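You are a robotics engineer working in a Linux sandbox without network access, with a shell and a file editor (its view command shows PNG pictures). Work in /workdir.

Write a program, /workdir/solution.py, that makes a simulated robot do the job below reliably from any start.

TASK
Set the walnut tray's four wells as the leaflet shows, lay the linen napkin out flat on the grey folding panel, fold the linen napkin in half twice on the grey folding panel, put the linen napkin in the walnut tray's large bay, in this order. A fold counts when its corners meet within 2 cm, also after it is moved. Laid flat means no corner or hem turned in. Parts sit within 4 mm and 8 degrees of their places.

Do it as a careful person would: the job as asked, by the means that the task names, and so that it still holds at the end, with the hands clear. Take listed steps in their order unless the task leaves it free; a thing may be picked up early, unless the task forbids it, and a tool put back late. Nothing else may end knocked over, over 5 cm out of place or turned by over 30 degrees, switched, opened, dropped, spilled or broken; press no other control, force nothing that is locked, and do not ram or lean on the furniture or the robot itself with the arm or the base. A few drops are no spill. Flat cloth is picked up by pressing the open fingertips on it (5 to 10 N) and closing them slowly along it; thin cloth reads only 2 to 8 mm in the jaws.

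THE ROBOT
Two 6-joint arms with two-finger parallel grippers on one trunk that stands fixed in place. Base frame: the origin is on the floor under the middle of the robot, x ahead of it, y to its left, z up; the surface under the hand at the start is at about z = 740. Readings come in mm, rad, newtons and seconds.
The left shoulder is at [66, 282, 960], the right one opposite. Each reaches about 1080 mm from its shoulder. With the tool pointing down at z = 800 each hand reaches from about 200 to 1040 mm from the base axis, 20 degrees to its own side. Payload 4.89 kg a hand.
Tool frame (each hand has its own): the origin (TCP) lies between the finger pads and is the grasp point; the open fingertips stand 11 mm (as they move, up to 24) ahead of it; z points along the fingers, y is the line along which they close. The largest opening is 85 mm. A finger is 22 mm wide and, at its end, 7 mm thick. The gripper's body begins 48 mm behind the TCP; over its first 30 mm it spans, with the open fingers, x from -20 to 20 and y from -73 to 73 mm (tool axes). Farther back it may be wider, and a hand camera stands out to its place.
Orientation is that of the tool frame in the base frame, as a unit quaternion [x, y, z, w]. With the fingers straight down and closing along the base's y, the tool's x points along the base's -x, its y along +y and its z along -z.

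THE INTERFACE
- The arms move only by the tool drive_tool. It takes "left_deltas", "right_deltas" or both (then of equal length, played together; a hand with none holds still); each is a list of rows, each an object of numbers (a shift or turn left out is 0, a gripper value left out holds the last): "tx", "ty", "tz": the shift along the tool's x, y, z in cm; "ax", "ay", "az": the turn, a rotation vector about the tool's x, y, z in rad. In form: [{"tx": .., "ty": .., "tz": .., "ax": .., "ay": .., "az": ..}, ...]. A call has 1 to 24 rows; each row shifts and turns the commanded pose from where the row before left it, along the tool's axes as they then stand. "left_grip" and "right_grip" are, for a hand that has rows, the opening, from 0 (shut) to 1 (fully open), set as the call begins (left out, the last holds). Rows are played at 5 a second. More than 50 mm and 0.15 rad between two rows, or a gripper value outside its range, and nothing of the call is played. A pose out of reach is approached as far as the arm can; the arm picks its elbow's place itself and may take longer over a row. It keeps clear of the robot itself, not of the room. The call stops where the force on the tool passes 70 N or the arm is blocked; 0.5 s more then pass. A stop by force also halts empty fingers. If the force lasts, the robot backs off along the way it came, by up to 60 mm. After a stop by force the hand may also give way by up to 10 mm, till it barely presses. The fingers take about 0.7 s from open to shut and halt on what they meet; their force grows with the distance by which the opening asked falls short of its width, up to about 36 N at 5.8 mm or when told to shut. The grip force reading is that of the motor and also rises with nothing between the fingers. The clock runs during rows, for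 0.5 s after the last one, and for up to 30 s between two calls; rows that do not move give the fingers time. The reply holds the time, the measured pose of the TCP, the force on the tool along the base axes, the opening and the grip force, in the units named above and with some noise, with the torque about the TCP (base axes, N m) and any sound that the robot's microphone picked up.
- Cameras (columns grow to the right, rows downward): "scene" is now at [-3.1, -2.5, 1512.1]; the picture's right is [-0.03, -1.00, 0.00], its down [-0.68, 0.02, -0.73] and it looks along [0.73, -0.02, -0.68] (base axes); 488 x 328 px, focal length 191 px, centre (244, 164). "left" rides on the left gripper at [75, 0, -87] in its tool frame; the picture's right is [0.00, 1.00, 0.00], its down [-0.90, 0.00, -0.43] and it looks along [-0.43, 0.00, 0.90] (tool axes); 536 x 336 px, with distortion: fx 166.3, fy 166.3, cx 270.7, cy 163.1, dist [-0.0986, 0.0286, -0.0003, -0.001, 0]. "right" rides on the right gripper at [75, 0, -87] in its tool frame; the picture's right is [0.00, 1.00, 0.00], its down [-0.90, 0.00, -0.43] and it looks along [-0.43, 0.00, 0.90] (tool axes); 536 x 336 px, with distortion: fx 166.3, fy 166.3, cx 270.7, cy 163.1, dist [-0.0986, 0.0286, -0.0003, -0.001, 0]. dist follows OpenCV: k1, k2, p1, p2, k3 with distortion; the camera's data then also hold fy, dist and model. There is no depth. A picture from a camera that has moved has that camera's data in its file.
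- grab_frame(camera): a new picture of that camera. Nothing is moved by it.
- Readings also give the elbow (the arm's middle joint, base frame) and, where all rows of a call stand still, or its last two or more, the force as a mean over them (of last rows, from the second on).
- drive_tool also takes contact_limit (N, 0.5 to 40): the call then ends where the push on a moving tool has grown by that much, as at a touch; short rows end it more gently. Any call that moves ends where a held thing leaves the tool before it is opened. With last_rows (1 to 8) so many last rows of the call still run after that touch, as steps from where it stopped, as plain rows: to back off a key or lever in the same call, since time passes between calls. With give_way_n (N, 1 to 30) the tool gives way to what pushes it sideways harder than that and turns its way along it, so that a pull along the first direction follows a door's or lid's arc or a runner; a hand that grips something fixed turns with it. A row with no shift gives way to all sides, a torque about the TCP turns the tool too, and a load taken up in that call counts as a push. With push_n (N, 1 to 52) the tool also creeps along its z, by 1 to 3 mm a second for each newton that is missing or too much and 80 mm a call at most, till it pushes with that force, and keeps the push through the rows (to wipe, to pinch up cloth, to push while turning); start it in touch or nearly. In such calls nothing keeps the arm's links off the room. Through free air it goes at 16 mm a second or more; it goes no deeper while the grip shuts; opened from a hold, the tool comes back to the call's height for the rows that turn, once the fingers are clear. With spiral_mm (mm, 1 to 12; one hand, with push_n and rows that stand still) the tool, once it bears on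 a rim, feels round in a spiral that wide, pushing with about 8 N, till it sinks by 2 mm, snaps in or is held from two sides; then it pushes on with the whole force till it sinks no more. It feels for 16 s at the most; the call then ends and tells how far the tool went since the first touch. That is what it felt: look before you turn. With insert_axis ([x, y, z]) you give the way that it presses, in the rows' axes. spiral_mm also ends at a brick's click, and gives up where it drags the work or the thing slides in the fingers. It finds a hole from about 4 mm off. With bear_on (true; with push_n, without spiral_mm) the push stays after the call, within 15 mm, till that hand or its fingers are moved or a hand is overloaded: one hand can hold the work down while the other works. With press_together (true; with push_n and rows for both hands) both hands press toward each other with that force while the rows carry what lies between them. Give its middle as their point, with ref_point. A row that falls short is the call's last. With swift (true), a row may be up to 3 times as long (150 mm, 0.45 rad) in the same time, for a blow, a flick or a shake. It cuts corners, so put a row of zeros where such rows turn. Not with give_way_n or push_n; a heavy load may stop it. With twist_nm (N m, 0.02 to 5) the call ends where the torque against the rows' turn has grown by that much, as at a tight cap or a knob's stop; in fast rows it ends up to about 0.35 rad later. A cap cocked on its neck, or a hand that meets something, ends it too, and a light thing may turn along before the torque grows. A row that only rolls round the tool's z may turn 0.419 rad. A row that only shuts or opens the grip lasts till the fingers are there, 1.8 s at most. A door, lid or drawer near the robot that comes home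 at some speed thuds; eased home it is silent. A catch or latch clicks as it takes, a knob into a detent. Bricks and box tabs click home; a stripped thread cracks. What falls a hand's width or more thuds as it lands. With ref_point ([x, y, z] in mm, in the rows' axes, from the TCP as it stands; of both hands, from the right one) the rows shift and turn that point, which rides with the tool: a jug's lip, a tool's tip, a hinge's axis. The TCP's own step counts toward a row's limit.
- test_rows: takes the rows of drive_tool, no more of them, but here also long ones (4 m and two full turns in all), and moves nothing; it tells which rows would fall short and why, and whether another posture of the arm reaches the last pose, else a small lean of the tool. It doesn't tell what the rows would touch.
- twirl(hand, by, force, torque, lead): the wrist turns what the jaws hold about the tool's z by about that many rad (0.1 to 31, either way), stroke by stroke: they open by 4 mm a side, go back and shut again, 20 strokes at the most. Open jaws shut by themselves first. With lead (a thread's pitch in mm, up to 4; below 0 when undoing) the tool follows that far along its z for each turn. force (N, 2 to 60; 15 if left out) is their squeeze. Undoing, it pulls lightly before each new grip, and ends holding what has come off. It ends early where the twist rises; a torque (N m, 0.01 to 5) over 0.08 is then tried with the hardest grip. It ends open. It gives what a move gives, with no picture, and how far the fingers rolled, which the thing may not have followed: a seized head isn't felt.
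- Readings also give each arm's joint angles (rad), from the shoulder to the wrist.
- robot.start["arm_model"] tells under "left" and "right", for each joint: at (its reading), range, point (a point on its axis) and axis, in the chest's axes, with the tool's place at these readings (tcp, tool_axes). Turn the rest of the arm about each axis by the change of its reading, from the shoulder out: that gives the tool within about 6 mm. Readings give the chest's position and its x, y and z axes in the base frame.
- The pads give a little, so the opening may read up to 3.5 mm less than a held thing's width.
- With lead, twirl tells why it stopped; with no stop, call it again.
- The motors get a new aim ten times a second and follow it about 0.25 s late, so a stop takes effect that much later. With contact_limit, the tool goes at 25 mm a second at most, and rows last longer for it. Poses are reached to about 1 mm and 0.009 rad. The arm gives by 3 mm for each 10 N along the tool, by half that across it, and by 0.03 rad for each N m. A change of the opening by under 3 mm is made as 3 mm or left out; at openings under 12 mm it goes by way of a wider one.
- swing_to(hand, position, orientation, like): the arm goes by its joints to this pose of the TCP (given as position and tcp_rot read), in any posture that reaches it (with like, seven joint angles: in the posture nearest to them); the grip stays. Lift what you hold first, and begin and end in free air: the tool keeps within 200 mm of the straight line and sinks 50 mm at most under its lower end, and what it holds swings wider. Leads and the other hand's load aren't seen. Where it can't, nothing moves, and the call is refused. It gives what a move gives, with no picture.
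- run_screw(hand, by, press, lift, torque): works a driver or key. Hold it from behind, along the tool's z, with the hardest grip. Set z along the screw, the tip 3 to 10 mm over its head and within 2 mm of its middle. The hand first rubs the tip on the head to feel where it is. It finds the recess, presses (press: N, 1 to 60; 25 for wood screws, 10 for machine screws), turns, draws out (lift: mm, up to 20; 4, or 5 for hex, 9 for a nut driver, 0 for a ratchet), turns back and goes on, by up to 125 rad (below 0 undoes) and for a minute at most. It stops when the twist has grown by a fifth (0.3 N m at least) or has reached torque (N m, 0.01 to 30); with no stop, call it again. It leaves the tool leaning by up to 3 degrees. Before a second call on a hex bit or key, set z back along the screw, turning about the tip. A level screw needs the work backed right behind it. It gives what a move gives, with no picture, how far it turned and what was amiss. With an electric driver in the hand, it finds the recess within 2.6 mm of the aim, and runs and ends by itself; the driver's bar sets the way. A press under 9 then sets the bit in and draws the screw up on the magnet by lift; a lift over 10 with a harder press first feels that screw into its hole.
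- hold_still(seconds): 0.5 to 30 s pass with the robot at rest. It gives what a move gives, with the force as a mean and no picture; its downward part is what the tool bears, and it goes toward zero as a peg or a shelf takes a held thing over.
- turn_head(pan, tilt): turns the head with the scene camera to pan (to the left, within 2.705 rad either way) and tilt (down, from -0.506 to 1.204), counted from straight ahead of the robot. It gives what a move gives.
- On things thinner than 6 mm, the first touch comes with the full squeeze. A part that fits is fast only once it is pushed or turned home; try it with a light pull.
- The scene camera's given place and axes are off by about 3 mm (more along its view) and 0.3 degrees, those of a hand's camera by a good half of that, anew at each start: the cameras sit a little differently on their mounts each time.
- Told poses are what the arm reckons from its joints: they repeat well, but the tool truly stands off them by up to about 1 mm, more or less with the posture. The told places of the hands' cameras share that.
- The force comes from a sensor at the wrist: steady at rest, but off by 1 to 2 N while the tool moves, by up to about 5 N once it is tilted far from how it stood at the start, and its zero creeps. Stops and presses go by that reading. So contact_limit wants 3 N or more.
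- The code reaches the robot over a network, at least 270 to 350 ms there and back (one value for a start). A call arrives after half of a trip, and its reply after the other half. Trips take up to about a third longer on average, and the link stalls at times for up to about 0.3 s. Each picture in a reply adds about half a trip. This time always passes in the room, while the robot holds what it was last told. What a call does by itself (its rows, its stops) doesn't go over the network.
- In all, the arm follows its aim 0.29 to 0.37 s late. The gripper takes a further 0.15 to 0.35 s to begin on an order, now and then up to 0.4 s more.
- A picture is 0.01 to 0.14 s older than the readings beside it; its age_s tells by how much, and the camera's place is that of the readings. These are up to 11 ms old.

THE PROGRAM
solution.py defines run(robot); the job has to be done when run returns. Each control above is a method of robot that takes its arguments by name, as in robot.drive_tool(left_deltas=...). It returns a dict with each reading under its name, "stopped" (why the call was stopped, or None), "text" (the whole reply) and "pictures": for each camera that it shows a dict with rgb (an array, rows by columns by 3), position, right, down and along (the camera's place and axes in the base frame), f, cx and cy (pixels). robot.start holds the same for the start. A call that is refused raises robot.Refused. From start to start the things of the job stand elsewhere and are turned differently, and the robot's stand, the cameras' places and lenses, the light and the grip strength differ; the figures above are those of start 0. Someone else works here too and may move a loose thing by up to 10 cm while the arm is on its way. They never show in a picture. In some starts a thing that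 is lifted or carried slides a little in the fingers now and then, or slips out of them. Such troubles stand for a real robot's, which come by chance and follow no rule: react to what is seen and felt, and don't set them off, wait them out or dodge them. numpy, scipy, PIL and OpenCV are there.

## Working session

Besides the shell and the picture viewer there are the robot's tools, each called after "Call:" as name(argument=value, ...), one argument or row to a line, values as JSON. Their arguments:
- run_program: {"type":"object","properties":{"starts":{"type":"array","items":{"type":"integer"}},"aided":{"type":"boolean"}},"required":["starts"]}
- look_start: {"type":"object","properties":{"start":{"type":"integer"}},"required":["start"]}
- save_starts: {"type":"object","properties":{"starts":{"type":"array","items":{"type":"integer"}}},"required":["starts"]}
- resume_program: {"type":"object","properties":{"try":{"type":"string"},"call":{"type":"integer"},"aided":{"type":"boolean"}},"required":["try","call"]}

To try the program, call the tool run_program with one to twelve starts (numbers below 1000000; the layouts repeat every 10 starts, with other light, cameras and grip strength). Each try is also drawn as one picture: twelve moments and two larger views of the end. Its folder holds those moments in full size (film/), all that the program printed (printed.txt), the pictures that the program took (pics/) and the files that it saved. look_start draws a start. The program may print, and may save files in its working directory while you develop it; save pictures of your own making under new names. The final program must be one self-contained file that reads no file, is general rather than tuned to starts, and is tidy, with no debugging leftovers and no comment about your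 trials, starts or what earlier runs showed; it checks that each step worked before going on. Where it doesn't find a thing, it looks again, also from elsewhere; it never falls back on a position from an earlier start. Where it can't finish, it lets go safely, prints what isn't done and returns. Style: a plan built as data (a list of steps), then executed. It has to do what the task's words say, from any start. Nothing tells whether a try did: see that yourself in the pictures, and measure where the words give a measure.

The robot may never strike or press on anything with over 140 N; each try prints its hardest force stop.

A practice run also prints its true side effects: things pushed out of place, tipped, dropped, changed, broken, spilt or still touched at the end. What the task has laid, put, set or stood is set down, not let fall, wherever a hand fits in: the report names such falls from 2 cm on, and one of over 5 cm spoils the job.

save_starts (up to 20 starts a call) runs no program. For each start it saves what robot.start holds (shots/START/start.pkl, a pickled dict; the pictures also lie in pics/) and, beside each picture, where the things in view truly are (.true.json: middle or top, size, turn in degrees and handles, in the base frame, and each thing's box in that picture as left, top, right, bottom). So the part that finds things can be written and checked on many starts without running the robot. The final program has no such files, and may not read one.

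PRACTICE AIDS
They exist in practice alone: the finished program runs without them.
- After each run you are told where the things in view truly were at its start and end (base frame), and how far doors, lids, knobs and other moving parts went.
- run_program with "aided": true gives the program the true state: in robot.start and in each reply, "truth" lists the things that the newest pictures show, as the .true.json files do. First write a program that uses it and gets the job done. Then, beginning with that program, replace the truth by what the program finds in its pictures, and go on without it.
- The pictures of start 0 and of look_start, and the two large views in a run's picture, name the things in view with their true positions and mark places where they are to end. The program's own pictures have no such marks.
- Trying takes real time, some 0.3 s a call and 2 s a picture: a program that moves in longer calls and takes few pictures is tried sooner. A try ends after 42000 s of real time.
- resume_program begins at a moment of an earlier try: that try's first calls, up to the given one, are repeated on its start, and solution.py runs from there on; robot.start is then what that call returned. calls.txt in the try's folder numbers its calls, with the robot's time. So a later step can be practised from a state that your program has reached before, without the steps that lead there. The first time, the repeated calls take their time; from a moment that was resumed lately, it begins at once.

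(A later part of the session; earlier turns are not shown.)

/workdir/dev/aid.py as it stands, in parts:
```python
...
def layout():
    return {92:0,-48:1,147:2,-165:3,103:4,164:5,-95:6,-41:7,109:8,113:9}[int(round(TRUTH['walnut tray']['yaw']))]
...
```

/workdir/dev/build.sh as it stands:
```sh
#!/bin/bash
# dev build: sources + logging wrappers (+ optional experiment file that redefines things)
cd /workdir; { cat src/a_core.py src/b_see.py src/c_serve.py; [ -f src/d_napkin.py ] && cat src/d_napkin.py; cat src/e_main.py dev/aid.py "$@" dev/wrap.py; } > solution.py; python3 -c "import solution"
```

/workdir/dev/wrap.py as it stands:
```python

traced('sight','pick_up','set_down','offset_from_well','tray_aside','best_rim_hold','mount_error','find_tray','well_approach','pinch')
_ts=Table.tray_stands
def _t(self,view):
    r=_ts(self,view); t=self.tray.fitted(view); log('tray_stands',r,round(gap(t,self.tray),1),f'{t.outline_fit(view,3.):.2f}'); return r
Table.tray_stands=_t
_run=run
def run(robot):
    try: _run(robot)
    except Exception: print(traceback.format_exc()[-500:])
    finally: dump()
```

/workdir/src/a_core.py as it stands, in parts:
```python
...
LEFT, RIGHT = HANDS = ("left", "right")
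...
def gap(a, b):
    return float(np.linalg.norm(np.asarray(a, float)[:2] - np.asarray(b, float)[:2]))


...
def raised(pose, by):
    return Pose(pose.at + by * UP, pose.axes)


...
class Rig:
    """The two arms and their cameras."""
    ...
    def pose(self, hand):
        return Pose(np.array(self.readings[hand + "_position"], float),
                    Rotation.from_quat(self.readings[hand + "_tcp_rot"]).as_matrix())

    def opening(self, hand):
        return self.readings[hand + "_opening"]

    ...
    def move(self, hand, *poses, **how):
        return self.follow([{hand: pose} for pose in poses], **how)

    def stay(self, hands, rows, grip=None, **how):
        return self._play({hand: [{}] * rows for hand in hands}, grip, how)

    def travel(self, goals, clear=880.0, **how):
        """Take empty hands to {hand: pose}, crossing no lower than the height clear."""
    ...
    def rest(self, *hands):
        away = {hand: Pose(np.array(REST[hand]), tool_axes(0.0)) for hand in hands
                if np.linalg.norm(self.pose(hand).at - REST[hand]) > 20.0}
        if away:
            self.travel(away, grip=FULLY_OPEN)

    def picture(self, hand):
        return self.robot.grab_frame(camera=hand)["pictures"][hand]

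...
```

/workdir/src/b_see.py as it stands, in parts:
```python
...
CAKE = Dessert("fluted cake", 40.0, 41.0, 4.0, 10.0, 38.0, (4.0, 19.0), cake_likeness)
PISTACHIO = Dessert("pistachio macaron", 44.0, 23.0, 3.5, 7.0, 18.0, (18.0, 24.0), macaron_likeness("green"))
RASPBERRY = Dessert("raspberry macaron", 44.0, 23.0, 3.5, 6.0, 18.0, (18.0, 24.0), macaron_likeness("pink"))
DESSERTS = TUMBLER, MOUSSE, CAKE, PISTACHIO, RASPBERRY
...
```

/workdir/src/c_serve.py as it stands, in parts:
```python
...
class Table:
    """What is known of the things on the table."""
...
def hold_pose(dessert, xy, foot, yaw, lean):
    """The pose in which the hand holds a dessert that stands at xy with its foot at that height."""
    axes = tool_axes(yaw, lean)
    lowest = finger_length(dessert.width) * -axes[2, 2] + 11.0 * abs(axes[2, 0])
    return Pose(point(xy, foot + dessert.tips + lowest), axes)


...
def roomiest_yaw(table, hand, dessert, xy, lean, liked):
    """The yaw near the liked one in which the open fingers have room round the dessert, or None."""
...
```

View /workdir/tmp/a.png

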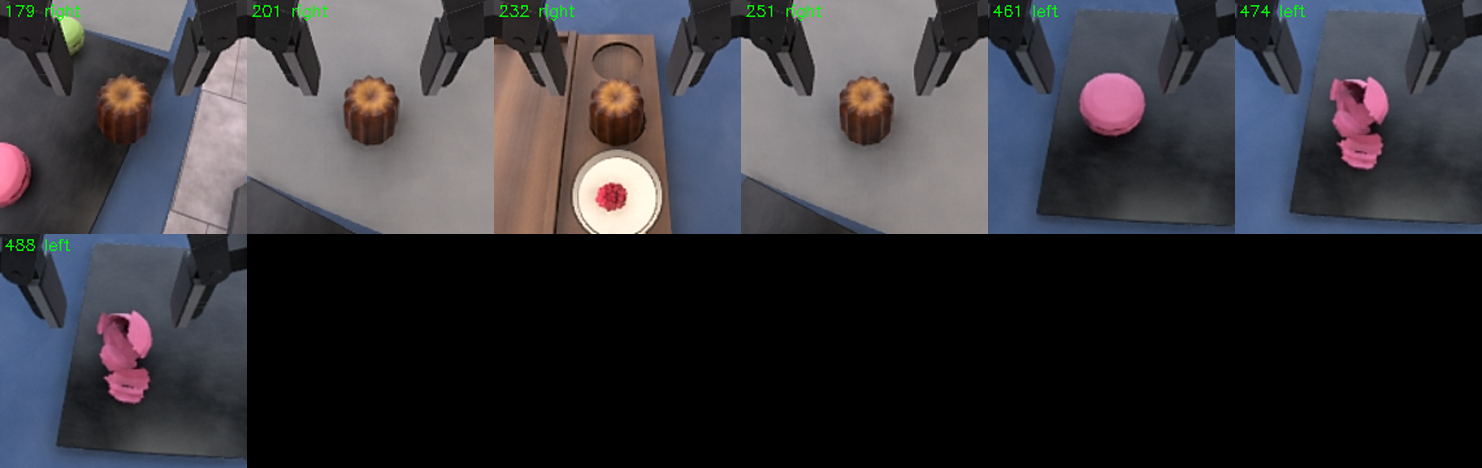

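```bash
cd /workdir && cat > dev/f2.py <<'E'

def run(robot):
    rig=Rig(robot); L=layout(); rig.rest(RIGHT); k=[0,2,3,4,6].index(L)
    for d,asks in ((PISTACHIO,[47,44-[1,2,3,2.5,1.5][k],None]),(RASPBERRY,[48,45,42,39,36,33]),(CAKE,[43,[35,34,33,31.5,30][k],None])):
        t=TRUTH[d.name]; xy=np.array(t['centre'][:2]); tb=Table(rig); tb.places={o:np.array(TRUTH[o.name]['centre'][:2]) for o in DESSERTS}
        yaw=roomiest_yaw(tb,LEFT,d,xy,0,0); p=hold_pose(d,xy,t['foot_top_z'][0],yaw,0)
        rig.travel({LEFT:raised(p,45)},clear=848,grip=d.width+20); rig.move(LEFT,p,step=15); o=[]
        for a in asks:
            if a is None:
                s=rig.move(LEFT,raised(p,15),raised(p,40),raised(p,15),raised(p,40),raised(p,15),step=30); s2=rig.stay([LEFT],20); o.append(f"lift {rig.opening(LEFT)}/{rig.readings['left_gripper_force']}{'!' if s or s2 else ''}")
                rig.picture(LEFT); o.append(str(TRUTH[d.name]['foot_top_z'][0]-t['foot_top_z'][0])); rig.move(LEFT,p,step=10); continue
            s=rig.stay([LEFT],1,grip=a); r=rig.readings; rig.stay([LEFT],3)
            o.append(f"{a}>{r['left_opening']}/{r['left_gripper_force']}{'!' if s else ''},{rig.opening(LEFT)}/{rig.readings['left_gripper_force']}")
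        print(d.name[:4],*o); rig.stay([LEFT],1,grip=d.width+15); rig.move(LEFT,raised(p,70))
    rig.stay([LEFT],1,grip=0); rig.stay([LEFT],4); print('shut',rig.readings['left_gripper_force'])
E
dev/build.sh dev/f2.py; python3 dev/mock.py 0 2 3 4 6
```

```text
0 calls 41 t 65
2 calls 41 t 65
3 calls 41 t 64
4 calls 41 t 64
6 calls 41 t 64
```

Call:
run_program(
  starts=[30,42,33,44,46],
  aided=true,
)

```text
start 30: the program ran to its end; ended at 76 s after 43 calls; force stops 0; side effects: gourmand macaron top broken; picture: runs/017_start30/film.png
truly, at the start (base frame, mm): walnut tray middle [814.0, -429.0, 748.0], turned 92.0 degrees; espresso tumbler middle [742.0, 311.0, 773.0], turned -92.0 degrees; mousse glass middle [641.0, 291.0, 771.0], turned -137.0 degrees; fluted cake middle [738.0, 148.0, 765.0], turned -48.0 degrees; pistachio macaron middle [805.0, 165.0, 756.0], turned -179.0 degrees; raspberry macaron middle [764.0, 431.0, 751.0], turned -95.0 degrees; linen napkin middle [1008.0, 349.0, 749.0], its own corners [[986.0, 214.0, 741.0], [872.0, 244.0, 742.0], [1000.0, 499.0, 777.0], [1082.0, 463.0, 741.0]], 45% lying open; grey folding panel top [830.0, -100.0, 740.0], turned 0.0 degrees; walnut tray's large bay top [776.0, -431.0, 747.0], turned 92.0 degrees; slate platter middle [730.0, 215.0, 742.0], turned -90.0 degrees
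truly, at the end (base frame, mm): walnut tray middle [814.0, -429.0, 748.0], turned 92.0 degrees; espresso tumbler middle [742.0, 311.0, 773.0], turned -92.0 degrees; mousse glass middle [641.0, 291.0, 771.0], turned -137.0 degrees; fluted cake middle [737.0, 149.0, 765.0], turned -48.0 degrees; pistachio macaron middle [805.0, 166.0, 756.0], turned -178.0 degrees; raspberry macaron middle [4200.0, 5100.0, -59989.0], turned -95.0 degrees; linen napkin middle [1008.0, 349.0, 749.0], its own corners [[986.0, 214.0, 741.0], [872.0, 244.0, 742.0], [1000.0, 499.0, 777.0], [1082.0, 463.0, 741.0]], 45% lying open; grey folding panel top [830.0, -100.0, 740.0], turned 0.0 degrees; walnut tray's large bay top [776.0, -431.0, 747.0], turned 92.0 degrees; slate platter middle [730.0, 215.0, 742.0], turned -90.0 degrees
pist 47>47.2/0.1,47.2/0.0 43>44.0/0.9,44.0/1.2 lift 44.0/1.0 15.0
rasp 48>47.5/0.1,47.5/0.1 45>44.8/0.1,44.8/0.1 42>43.5/2.5,43.5/3.4 39>43.5/7.1,43.5/7.4 36>35.1/0.0!,35.1/0.0 33>32.4/0.2,32.4/0.6
flut 43>43.2/0.0,43.2/0.1 35>36.7/2.2,36.7/2.7 lift 36.7/2.0 14.0
shut 17.1

start 42: the program ran to its end; ended at 76 s after 43 calls; force stops 0; side effects: gourmand macaron top broken; picture: runs/017_start42/film.png
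truly, at the start (base frame, mm): walnut tray middle [864.0, -445.0, 748.0], turned 147.0 degrees; espresso tumbler middle [759.0, 170.0, 773.0], turned -72.0 degrees; mousse glass middle [687.0, 55.0, 771.0], turned -111.0 degrees; fluted cake middle [657.0, 146.0, 765.0], turned 28.0 degrees; pistachio macaron middle [782.0, 32.0, 756.0], turned -172.0 degrees; raspberry macaron middle [762.0, 287.0, 751.0], turned -29.0 degrees; linen napkin middle [960.0, 204.0, 749.0], its own corners [[986.0, 64.0, 741.0], [855.0, 73.0, 743.0], [875.0, 351.0, 741.0], [1062.0, 333.0, 741.0]], 47% lying open; grey folding panel top [830.0, -200.0, 740.0], turned 0.0 degrees; walnut tray's large bay top [844.0, -476.0, 747.0], turned 147.0 degrees; slate platter middle [717.0, 128.0, 742.0], turned -89.0 degrees
truly, at the end (base frame, mm): walnut tray middle [864.0, -445.0, 748.0], turned 147.0 degrees; espresso tumbler middle [759.0, 170.0, 773.0], turned -72.0 degrees; mousse glass middle [687.0, 55.0, 771.0], turned -111.0 degrees; fluted cake middle [704.0, 181.0, 765.0], turned 27.0 degrees; pistachio macaron middle [782.0, 32.0, 756.0], turned -171.0 degrees; raspberry macaron middle [4200.0, 5000.0, -59989.0], turned -29.0 degrees; linen napkin middle [960.0, 204.0, 749.0], its own corners [[986.0, 64.0, 741.0], [855.0, 73.0, 743.0], [875.0, 351.0, 741.0], [1062.0, 333.0, 741.0]], 47% lying open; grey folding panel top [830.0, -200.0, 740.0], turned 0.0 degrees; walnut tray's large bay top [844.0, -476.0, 747.0], turned 147.0 degrees; slate platter middle [717.0, 128.0, 742.0], turned -89.0 degrees
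pist 47>47.4/0.0,47.4/0.1 42>43.5/2.5,43.5/3.1 lift 43.5/2.9 16.0
rasp 48>48.0/0.0,48.0/0.2 45>45.1/0.0,45.1/0.1 42>43.5/3.0,43.5/2.8 39>37.8/0.1!,37.8/0.2 36>37.8/0.0,37.8/0.2 33>33.6/0.0,33.6/0.2
flut 43>43.2/0.0,43.2/0.1 34>34.6/0.0,34.6/0.0 lift 34.6/0.0 0.0
shut 17.1

start 33: the program ran to its end; ended at 78 s after 43 calls; force stops 0; side effects: gourmand canele broken; gourmand macaron top broken; picture: runs/017_start33/film.png
truly, at the start (base frame, mm): walnut tray middle [772.0, -373.0, 748.0], turned -165.0 degrees; espresso tumbler middle [630.0, 159.0, 773.0], turned -65.0 degrees; mousse glass middle [868.0, 385.0, 766.0], turned -80.0 degrees; fluted cake middle [795.0, 299.0, 765.0], turned -19.0 degrees; pistachio macaron middle [800.0, 197.0, 756.0], turned 2.0 degrees; raspberry macaron middle [770.0, 423.0, 751.0], turned -126.0 degrees; linen napkin middle [999.0, 253.0, 750.0], its own corners [[973.0, 112.0, 741.0], [855.0, 163.0, 742.0], [1002.0, 404.0, 778.0], [1095.0, 357.0, 741.0]], 44% lying open; grey folding panel top [830.0, -100.0, 740.0], turned 0.0 degrees; walnut tray's large bay top [782.0, -410.0, 747.0], turned -165.0 degrees; slate platter middle [715.0, 230.0, 742.0], turned -90.0 degrees
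truly, at the end (base frame, mm): walnut tray middle [772.0, -373.0, 748.0], turned -165.0 degrees; espresso tumbler middle [630.0, 159.0, 773.0], turned -65.0 degrees; mousse glass middle [868.0, 385.0, 766.0], turned -80.0 degrees; fluted cake middle [796.0, 299.0, 765.0], turned -19.0 degrees; pistachio macaron middle [800.0, 198.0, 756.0], turned 2.0 degrees; raspberry macaron middle [4200.0, 5100.0, -59989.0], turned -126.0 degrees; linen napkin middle [999.0, 253.0, 750.0], its own corners [[973.0, 112.0, 741.0], [855.0, 163.0, 742.0], [1002.0, 404.0, 778.0], [1095.0, 357.0, 741.0]], 44% lying open; grey folding panel top [830.0, -100.0, 740.0], turned 0.0 degrees; walnut tray's large bay top [782.0, -410.0, 747.0], turned -165.0 degrees; slate platter middle [715.0, 230.0, 742.0], turned -90.0 degrees
pist 47>47.2/0.1,47.2/0.1 41>43.9/13.3,43.9/13.1 lift 43.9/12.7 14.0
rasp 48>47.9/0.0,47.9/0.1 45>44.6/0.0,44.6/0.1 42>43.6/3.8,43.6/4.4 39>39.2/0.0!,39.2/0.2 36>36.0/0.0,36.0/0.1 33>33.1/0.0,33.1/0.1
flut 43>43.2/0.0,43.2/0.0 33>34.6/7.3!,33.8/1.8 lift 33.8/1.8 16.0
shut 29.9

start 44: the program ran to its end; ended at 82 s after 43 calls; force stops 0; side effects: gourmand macaron top broken; picture: runs/017_start44/film.png
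truly, at the start (base frame, mm): walnut tray middle [831.0, -428.0, 748.0], turned 103.0 degrees; espresso tumbler middle [789.0, 310.0, 773.0], turned 23.0 degrees; mousse glass middle [645.0, 137.0, 771.0], turned 39.0 degrees; fluted cake middle [797.0, 220.0, 765.0], turned 148.0 degrees; pistachio macaron middle [643.0, 223.0, 756.0], turned 111.0 degrees; raspberry macaron middle [724.0, 409.0, 751.0], turned 125.0 degrees; linen napkin middle [983.0, 324.0, 749.0], its own corners [[999.0, 182.0, 741.0], [868.0, 201.0, 742.0], [905.0, 474.0, 741.0], [1053.0, 450.0, 741.0]], 48% lying open; grey folding panel top [830.0, -100.0, 740.0], turned 0.0 degrees; walnut tray's large bay top [794.0, -437.0, 747.0], turned 103.0 degrees; slate platter middle [716.0, 220.0, 742.0], turned -95.0 degrees
truly, at the end (base frame, mm): walnut tray middle [831.0, -428.0, 748.0], turned 103.0 degrees; espresso tumbler middle [789.0, 310.0, 773.0], turned 23.0 degrees; mousse glass middle [645.0, 137.0, 771.0], turned 39.0 degrees; fluted cake middle [797.0, 220.0, 765.0], turned 148.0 degrees; pistachio macaron middle [642.0, 224.0, 756.0], turned 110.0 degrees; raspberry macaron middle [4200.0, 5100.0, -59989.0], turned 124.0 degrees; linen napkin middle [983.0, 324.0, 749.0], its own corners [[999.0, 182.0, 741.0], [868.0, 201.0, 742.0], [905.0, 474.0, 741.0], [1053.0, 450.0, 741.0]], 48% lying open; grey folding panel top [830.0, -100.0, 740.0], turned 0.0 degrees; walnut tray's large bay top [794.0, -437.0, 747.0], turned 103.0 degrees; slate platter middle [716.0, 220.0, 742.0], turned -95.0 degrees
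pist 47>47.2/0.0,47.2/0.1 41.5>43.6/5.0,43.6/5.2 lift 43.6/5.4 16.0
rasp 48>48.4/0.1,48.4/0.1 45>45.2/0.0,45.2/0.1 42>43.2/1.9,43.2/2.0 39>38.0/0.0,38.0/0.0 36>34.8/0.2,34.8/0.0 33>32.5/1.0,32.5/0.3
flut 43>43.2/0.1,43.2/0.1 31.5>34.0/6.9,34.0/6.9 lift 34.0/7.0 14.0
shut 22.6

start 46: the program ran to its end; ended at 74 s after 43 calls; force stops 0; side effects: gourmand macaron top broken; picture: runs/017_start46/film.png
truly, at the start (base frame, mm): walnut tray middle [848.0, -434.0, 748.0], turned -95.0 degrees; espresso tumbler middle [689.0, 170.0, 773.0], turned -63.0 degrees; mousse glass middle [649.0, 73.0, 771.0], turned -56.0 degrees; fluted cake middle [645.0, 261.0, 760.0], turned 33.0 degrees; pistachio macaron middle [768.0, 23.0, 756.0], turned 18.0 degrees; raspberry macaron middle [715.0, 279.0, 751.0], turned 82.0 degrees; linen napkin middle [1011.0, 180.0, 751.0], its own corners [[1025.0, 38.0, 741.0], [896.0, 54.0, 742.0], [937.0, 335.0, 741.0], [1088.0, 306.0, 742.0]], 47% lying open; grey folding panel top [830.0, -200.0, 740.0], turned 0.0 degrees; walnut tray's large bay top [886.0, -438.0, 747.0], turned -95.0 degrees; slate platter middle [723.0, 110.0, 742.0], turned -89.0 degrees
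truly, at the end (base frame, mm): walnut tray middle [848.0, -434.0, 748.0], turned -95.0 degrees; espresso tumbler middle [689.0, 170.0, 773.0], turned -63.0 degrees; mousse glass middle [649.0, 73.0, 771.0], turned -56.0 degrees; fluted cake middle [644.0, 261.0, 760.0], turned 34.0 degrees; pistachio macaron middle [768.0, 23.0, 756.0], turned 17.0 degrees; raspberry macaron middle [4200.0, 5000.0, -59989.0], turned 82.0 degrees; linen napkin middle [1011.0, 180.0, 751.0], its own corners [[1025.0, 38.0, 741.0], [896.0, 54.0, 742.0], [937.0, 335.0, 741.0], [1088.0, 306.0, 742.0]], 47% lying open; grey folding panel top [830.0, -200.0, 740.0], turned 0.0 degrees; walnut tray's large bay top [886.0, -438.0, 747.0], turned -95.0 degrees; slate platter middle [723.0, 110.0, 742.0], turned -89.0 degrees
pist 47>47.2/0.1,47.2/0.1 42.5>43.6/4.1,43.6/4.9 lift 43.6/4.8 16.0
rasp 48>48.4/0.1,48.4/0.1 45>45.2/0.0,45.2/0.1 42>43.6/3.8,43.6/3.6 39>38.0/0.0!,38.0/0.0 36>35.3/0.1,35.3/0.1 33>32.0/0.1,32.0/0.1
flut 43>43.2/0.0,43.2/0.1 30>32.4/10.1,32.4/10.1 lift 32.4/10.3 14.0
shut 36.1
```

```bash
cd /workdir
cat > dev/f2.py <<'E'

def run(robot):
    rig=Rig(robot); L=layout(); rig.rest(RIGHT); d=CAKE
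    for a,tz in ((38.5,10),(37.5,10),(36.5,10),(35.5,10),(39,6),(37.5,6),(34,20),(36,20)):
        t=TRUTH[d.name]; xy=np.array(t['centre'][:2]); tb=Table(rig); tb.places={o:np.array(TRUTH[o.name]['centre'][:2]) for o in DESSERTS}
        yaw=roomiest_yaw(tb,LEFT,d,xy,0,0); p=hold_pose(d._replace(tips=tz),xy,t['foot_top_z'][0],yaw,0); o=[]
        if gap(rig.pose(LEFT).at,xy)>20: rig.travel({LEFT:raised(p,45)},clear=848,grip=d.width+20)
        rig.move(LEFT,p,step=15); rig.stay([LEFT],1,grip=44)
        f=lambda s: o.append(f"{rig.opening(LEFT)}/{rig.readings['left_gripper_force']}{'!' if s else ''}")
        f(rig.stay([LEFT],1,grip=a)); f(rig.stay([LEFT],3))
        f(rig.move(LEFT,raised(p,8),raised(p,20),raised(p,8),step=30)); f(rig.stay([LEFT],15))
        rig.picture(LEFT); o.append(str(TRUTH[d.name]['foot_top_z'][0]-t['foot_top_z'][0])); rig.move(LEFT,p,step=10)
        print(a,tz,*o); rig.stay([LEFT],1,grip=50); rig.picture(LEFT)
E
dev/build.sh dev/f2.py; python3 dev/mock.py 1 3 6
```

```text
1 calls 66 t 108
3 calls 66 t 108
6 calls 66 t 109
```

Call:
run_program(
  starts=[33,41,46],
  aided=true,
)

```text
start 33: the program ran to its end; ended at 128 s after 82 calls; force stops 0; side effects: none; picture: runs/018_start33/film.png
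truly, at the start (base frame, mm): walnut tray middle [772.0, -373.0, 748.0], turned -165.0 degrees; espresso tumbler middle [630.0, 159.0, 773.0], turned -65.0 degrees; mousse glass middle [868.0, 385.0, 766.0], turned -80.0 degrees; fluted cake middle [795.0, 299.0, 765.0], turned -19.0 degrees; pistachio macaron middle [800.0, 197.0, 756.0], turned 2.0 degrees; raspberry macaron middle [770.0, 423.0, 751.0], turned -126.0 degrees; linen napkin middle [999.0, 253.0, 750.0], its own corners [[973.0, 112.0, 741.0], [855.0, 163.0, 742.0], [1002.0, 404.0, 778.0], [1095.0, 357.0, 741.0]], 44% lying open; grey folding panel top [830.0, -100.0, 740.0], turned 0.0 degrees; walnut tray's large bay top [782.0, -410.0, 747.0], turned -165.0 degrees; slate platter middle [715.0, 230.0, 742.0], turned -90.0 degrees
truly, at the end (base frame, mm): walnut tray middle [772.0, -373.0, 748.0], turned -165.0 degrees; espresso tumbler middle [630.0, 159.0, 773.0], turned -65.0 degrees; mousse glass middle [868.0, 385.0, 766.0], turned -80.0 degrees; fluted cake middle [794.0, 298.0, 765.0], turned -17.0 degrees; pistachio macaron middle [800.0, 197.0, 756.0], turned 2.0 degrees; raspberry macaron middle [770.0, 423.0, 751.0], turned -126.0 degrees; linen napkin middle [999.0, 253.0, 750.0], its own corners [[973.0, 112.0, 741.0], [855.0, 163.0, 742.0], [1002.0, 404.0, 778.0], [1095.0, 357.0, 741.0]], 44% lying open; grey folding panel top [830.0, -100.0, 740.0], turned 0.0 degrees; walnut tray's large bay top [782.0, -410.0, 747.0], turned -165.0 degrees; slate platter middle [715.0, 230.0, 742.0], turned -90.0 degrees
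38.5 10 38.9/1.5 38.9/1.3 38.9/1.4 38.9/1.1 8.0
37.5 10 37.4/2.4 37.4/2.7 37.4/2.0 37.4/1.8 8.0
36.5 10 37.1/2.7 37.1/2.6 37.1/2.4 37.1/2.3 7.0
35.5 10 36.4/1.6! 36.4/2.0 36.4/1.4 36.4/1.6 9.0
39 6 39.2/0.0 39.2/0.1 39.2/0.0 39.2/0.1 0.0
37.5 6 37.4/1.4 37.4/0.8 37.4/1.1 37.4/0.9 9.0
34 20 33.8/3.4 33.8/3.7 33.8/3.1 33.8/3.5 8.0
36 20 36.0/1.1 36.0/1.9 36.0/1.7 36.0/1.1 8.0

start 41: the program ran to its end; ended at 132 s after 82 calls; force stops 0; side effects: none; picture: runs/018_start41/film.png
truly, at the start (base frame, mm): walnut tray middle [846.0, -443.0, 748.0], turned -48.0 degrees; espresso tumbler middle [787.0, 299.0, 768.0], turned -165.0 degrees; mousse glass middle [602.0, 34.0, 769.0], turned 90.0 degrees; fluted cake middle [635.0, 100.0, 765.0], turned -130.0 degrees; pistachio macaron middle [720.0, 43.0, 756.0], turned -65.0 degrees; raspberry macaron middle [702.0, 174.0, 756.0], turned -157.0 degrees; linen napkin middle [991.0, 209.0, 748.0], its own corners [[961.0, 67.0, 741.0], [845.0, 124.0, 742.0], [969.0, 378.0, 741.0], [1105.0, 307.0, 741.0]], 48% lying open; grey folding panel top [830.0, -200.0, 740.0], turned 0.0 degrees; walnut tray's large bay top [874.0, -417.0, 747.0], turned -48.0 degrees; slate platter middle [718.0, 116.0, 742.0], turned -94.0 degrees
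truly, at the end (base frame, mm): walnut tray middle [846.0, -443.0, 748.0], turned -48.0 degrees; espresso tumbler middle [787.0, 299.0, 768.0], turned -165.0 degrees; mousse glass middle [602.0, 34.0, 769.0], turned 90.0 degrees; fluted cake middle [633.0, 99.0, 765.0], turned -131.0 degrees; pistachio macaron middle [720.0, 43.0, 756.0], turned -65.0 degrees; raspberry macaron middle [702.0, 174.0, 756.0], turned -157.0 degrees; linen napkin middle [991.0, 209.0, 748.0], its own corners [[961.0, 67.0, 741.0], [845.0, 124.0, 742.0], [969.0, 378.0, 741.0], [1105.0, 307.0, 741.0]], 48% lying open; grey folding panel top [830.0, -200.0, 740.0], turned 0.0 degrees; walnut tray's large bay top [874.0, -417.0, 747.0], turned -48.0 degrees; slate platter middle [718.0, 116.0, 742.0], turned -94.0 degrees
38.5 10 38.7/1.2 38.7/0.7 38.7/0.4 38.7/1.2 7.0
37.5 10 46.4/1.5! 37.6/1.6 37.6/1.8 37.6/1.5 7.0
36.5 10 38.0/2.1! 36.8/2.5 36.8/2.7 36.8/2.2 9.0
35.5 10 36.4/2.7 36.4/2.5 36.4/2.9 36.4/2.8 7.0
39 6 39.6/1.1 39.6/1.0 39.6/1.1 39.6/0.7 7.0
37.5 6 38.0/2.4 37.6/2.1 37.6/1.8 37.6/2.0 7.0
34 20 37.2/3.2! 35.6/3.2! 34.8/2.7 34.8/2.5 7.0
36 20 36.4/2.0 36.0/1.2 36.0/1.3 36.0/1.7 6.0

start 46: the program ran to its end; ended at 122 s after 82 calls; force stops 0; side effects: none; picture: runs/018_start46/film.png
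truly, at the start (base frame, mm): walnut tray middle [848.0, -434.0, 748.0], turned -95.0 degrees; espresso tumbler middle [689.0, 170.0, 773.0], turned -63.0 degrees; mousse glass middle [649.0, 73.0, 771.0], turned -56.0 degrees; fluted cake middle [645.0, 261.0, 760.0], turned 33.0 degrees; pistachio macaron middle [768.0, 23.0, 756.0], turned 18.0 degrees; raspberry macaron middle [715.0, 279.0, 751.0], turned 82.0 degrees; linen napkin middle [1011.0, 180.0, 751.0], its own corners [[1025.0, 38.0, 741.0], [896.0, 54.0, 742.0], [937.0, 335.0, 741.0], [1088.0, 306.0, 742.0]], 47% lying open; grey folding panel top [830.0, -200.0, 740.0], turned 0.0 degrees; walnut tray's large bay top [886.0, -438.0, 747.0], turned -95.0 degrees; slate platter middle [723.0, 110.0, 742.0], turned -89.0 degrees
truly, at the end (base frame, mm): walnut tray middle [848.0, -434.0, 748.0], turned -95.0 degrees; espresso tumbler middle [689.0, 170.0, 773.0], turned -63.0 degrees; mousse glass middle [649.0, 73.0, 771.0], turned -56.0 degrees; fluted cake middle [642.0, 260.0, 760.0], turned 34.0 degrees; pistachio macaron middle [768.0, 23.0, 756.0], turned 18.0 degrees; raspberry macaron middle [715.0, 279.0, 751.0], turned 82.0 degrees; linen napkin middle [1011.0, 180.0, 751.0], its own corners [[1025.0, 38.0, 741.0], [896.0, 54.0, 742.0], [937.0, 335.0, 741.0], [1088.0, 306.0, 742.0]], 47% lying open; grey folding panel top [830.0, -200.0, 740.0], turned 0.0 degrees; walnut tray's large bay top [886.0, -438.0, 747.0], turned -95.0 degrees; slate platter middle [723.0, 110.0, 742.0], turned -89.0 degrees
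38.5 10 38.9/1.2 38.9/0.4 38.9/0.8 38.9/0.7 8.0
37.5 10 38.0/0.5 38.0/1.4 38.0/1.4 38.0/1.0 8.0
36.5 10 40.9/1.9! 36.7/0.0! 37.3/0.8 37.3/1.0 7.0
35.5 10 35.6/1.6 35.6/2.1 35.6/1.8 35.6/2.3 8.0
39 6 39.6/0.0 39.6/0.1 39.6/0.0 39.6/0.1 0.0
37.5 6 38.0/1.2 38.0/1.2 38.0/1.6 38.0/1.1 8.0
34 20 34.4/1.8 34.4/2.7 34.4/1.7 34.4/1.8 8.0
36 20 36.7/1.4 36.7/1.4 36.7/0.9 36.7/1.3 8.0
```

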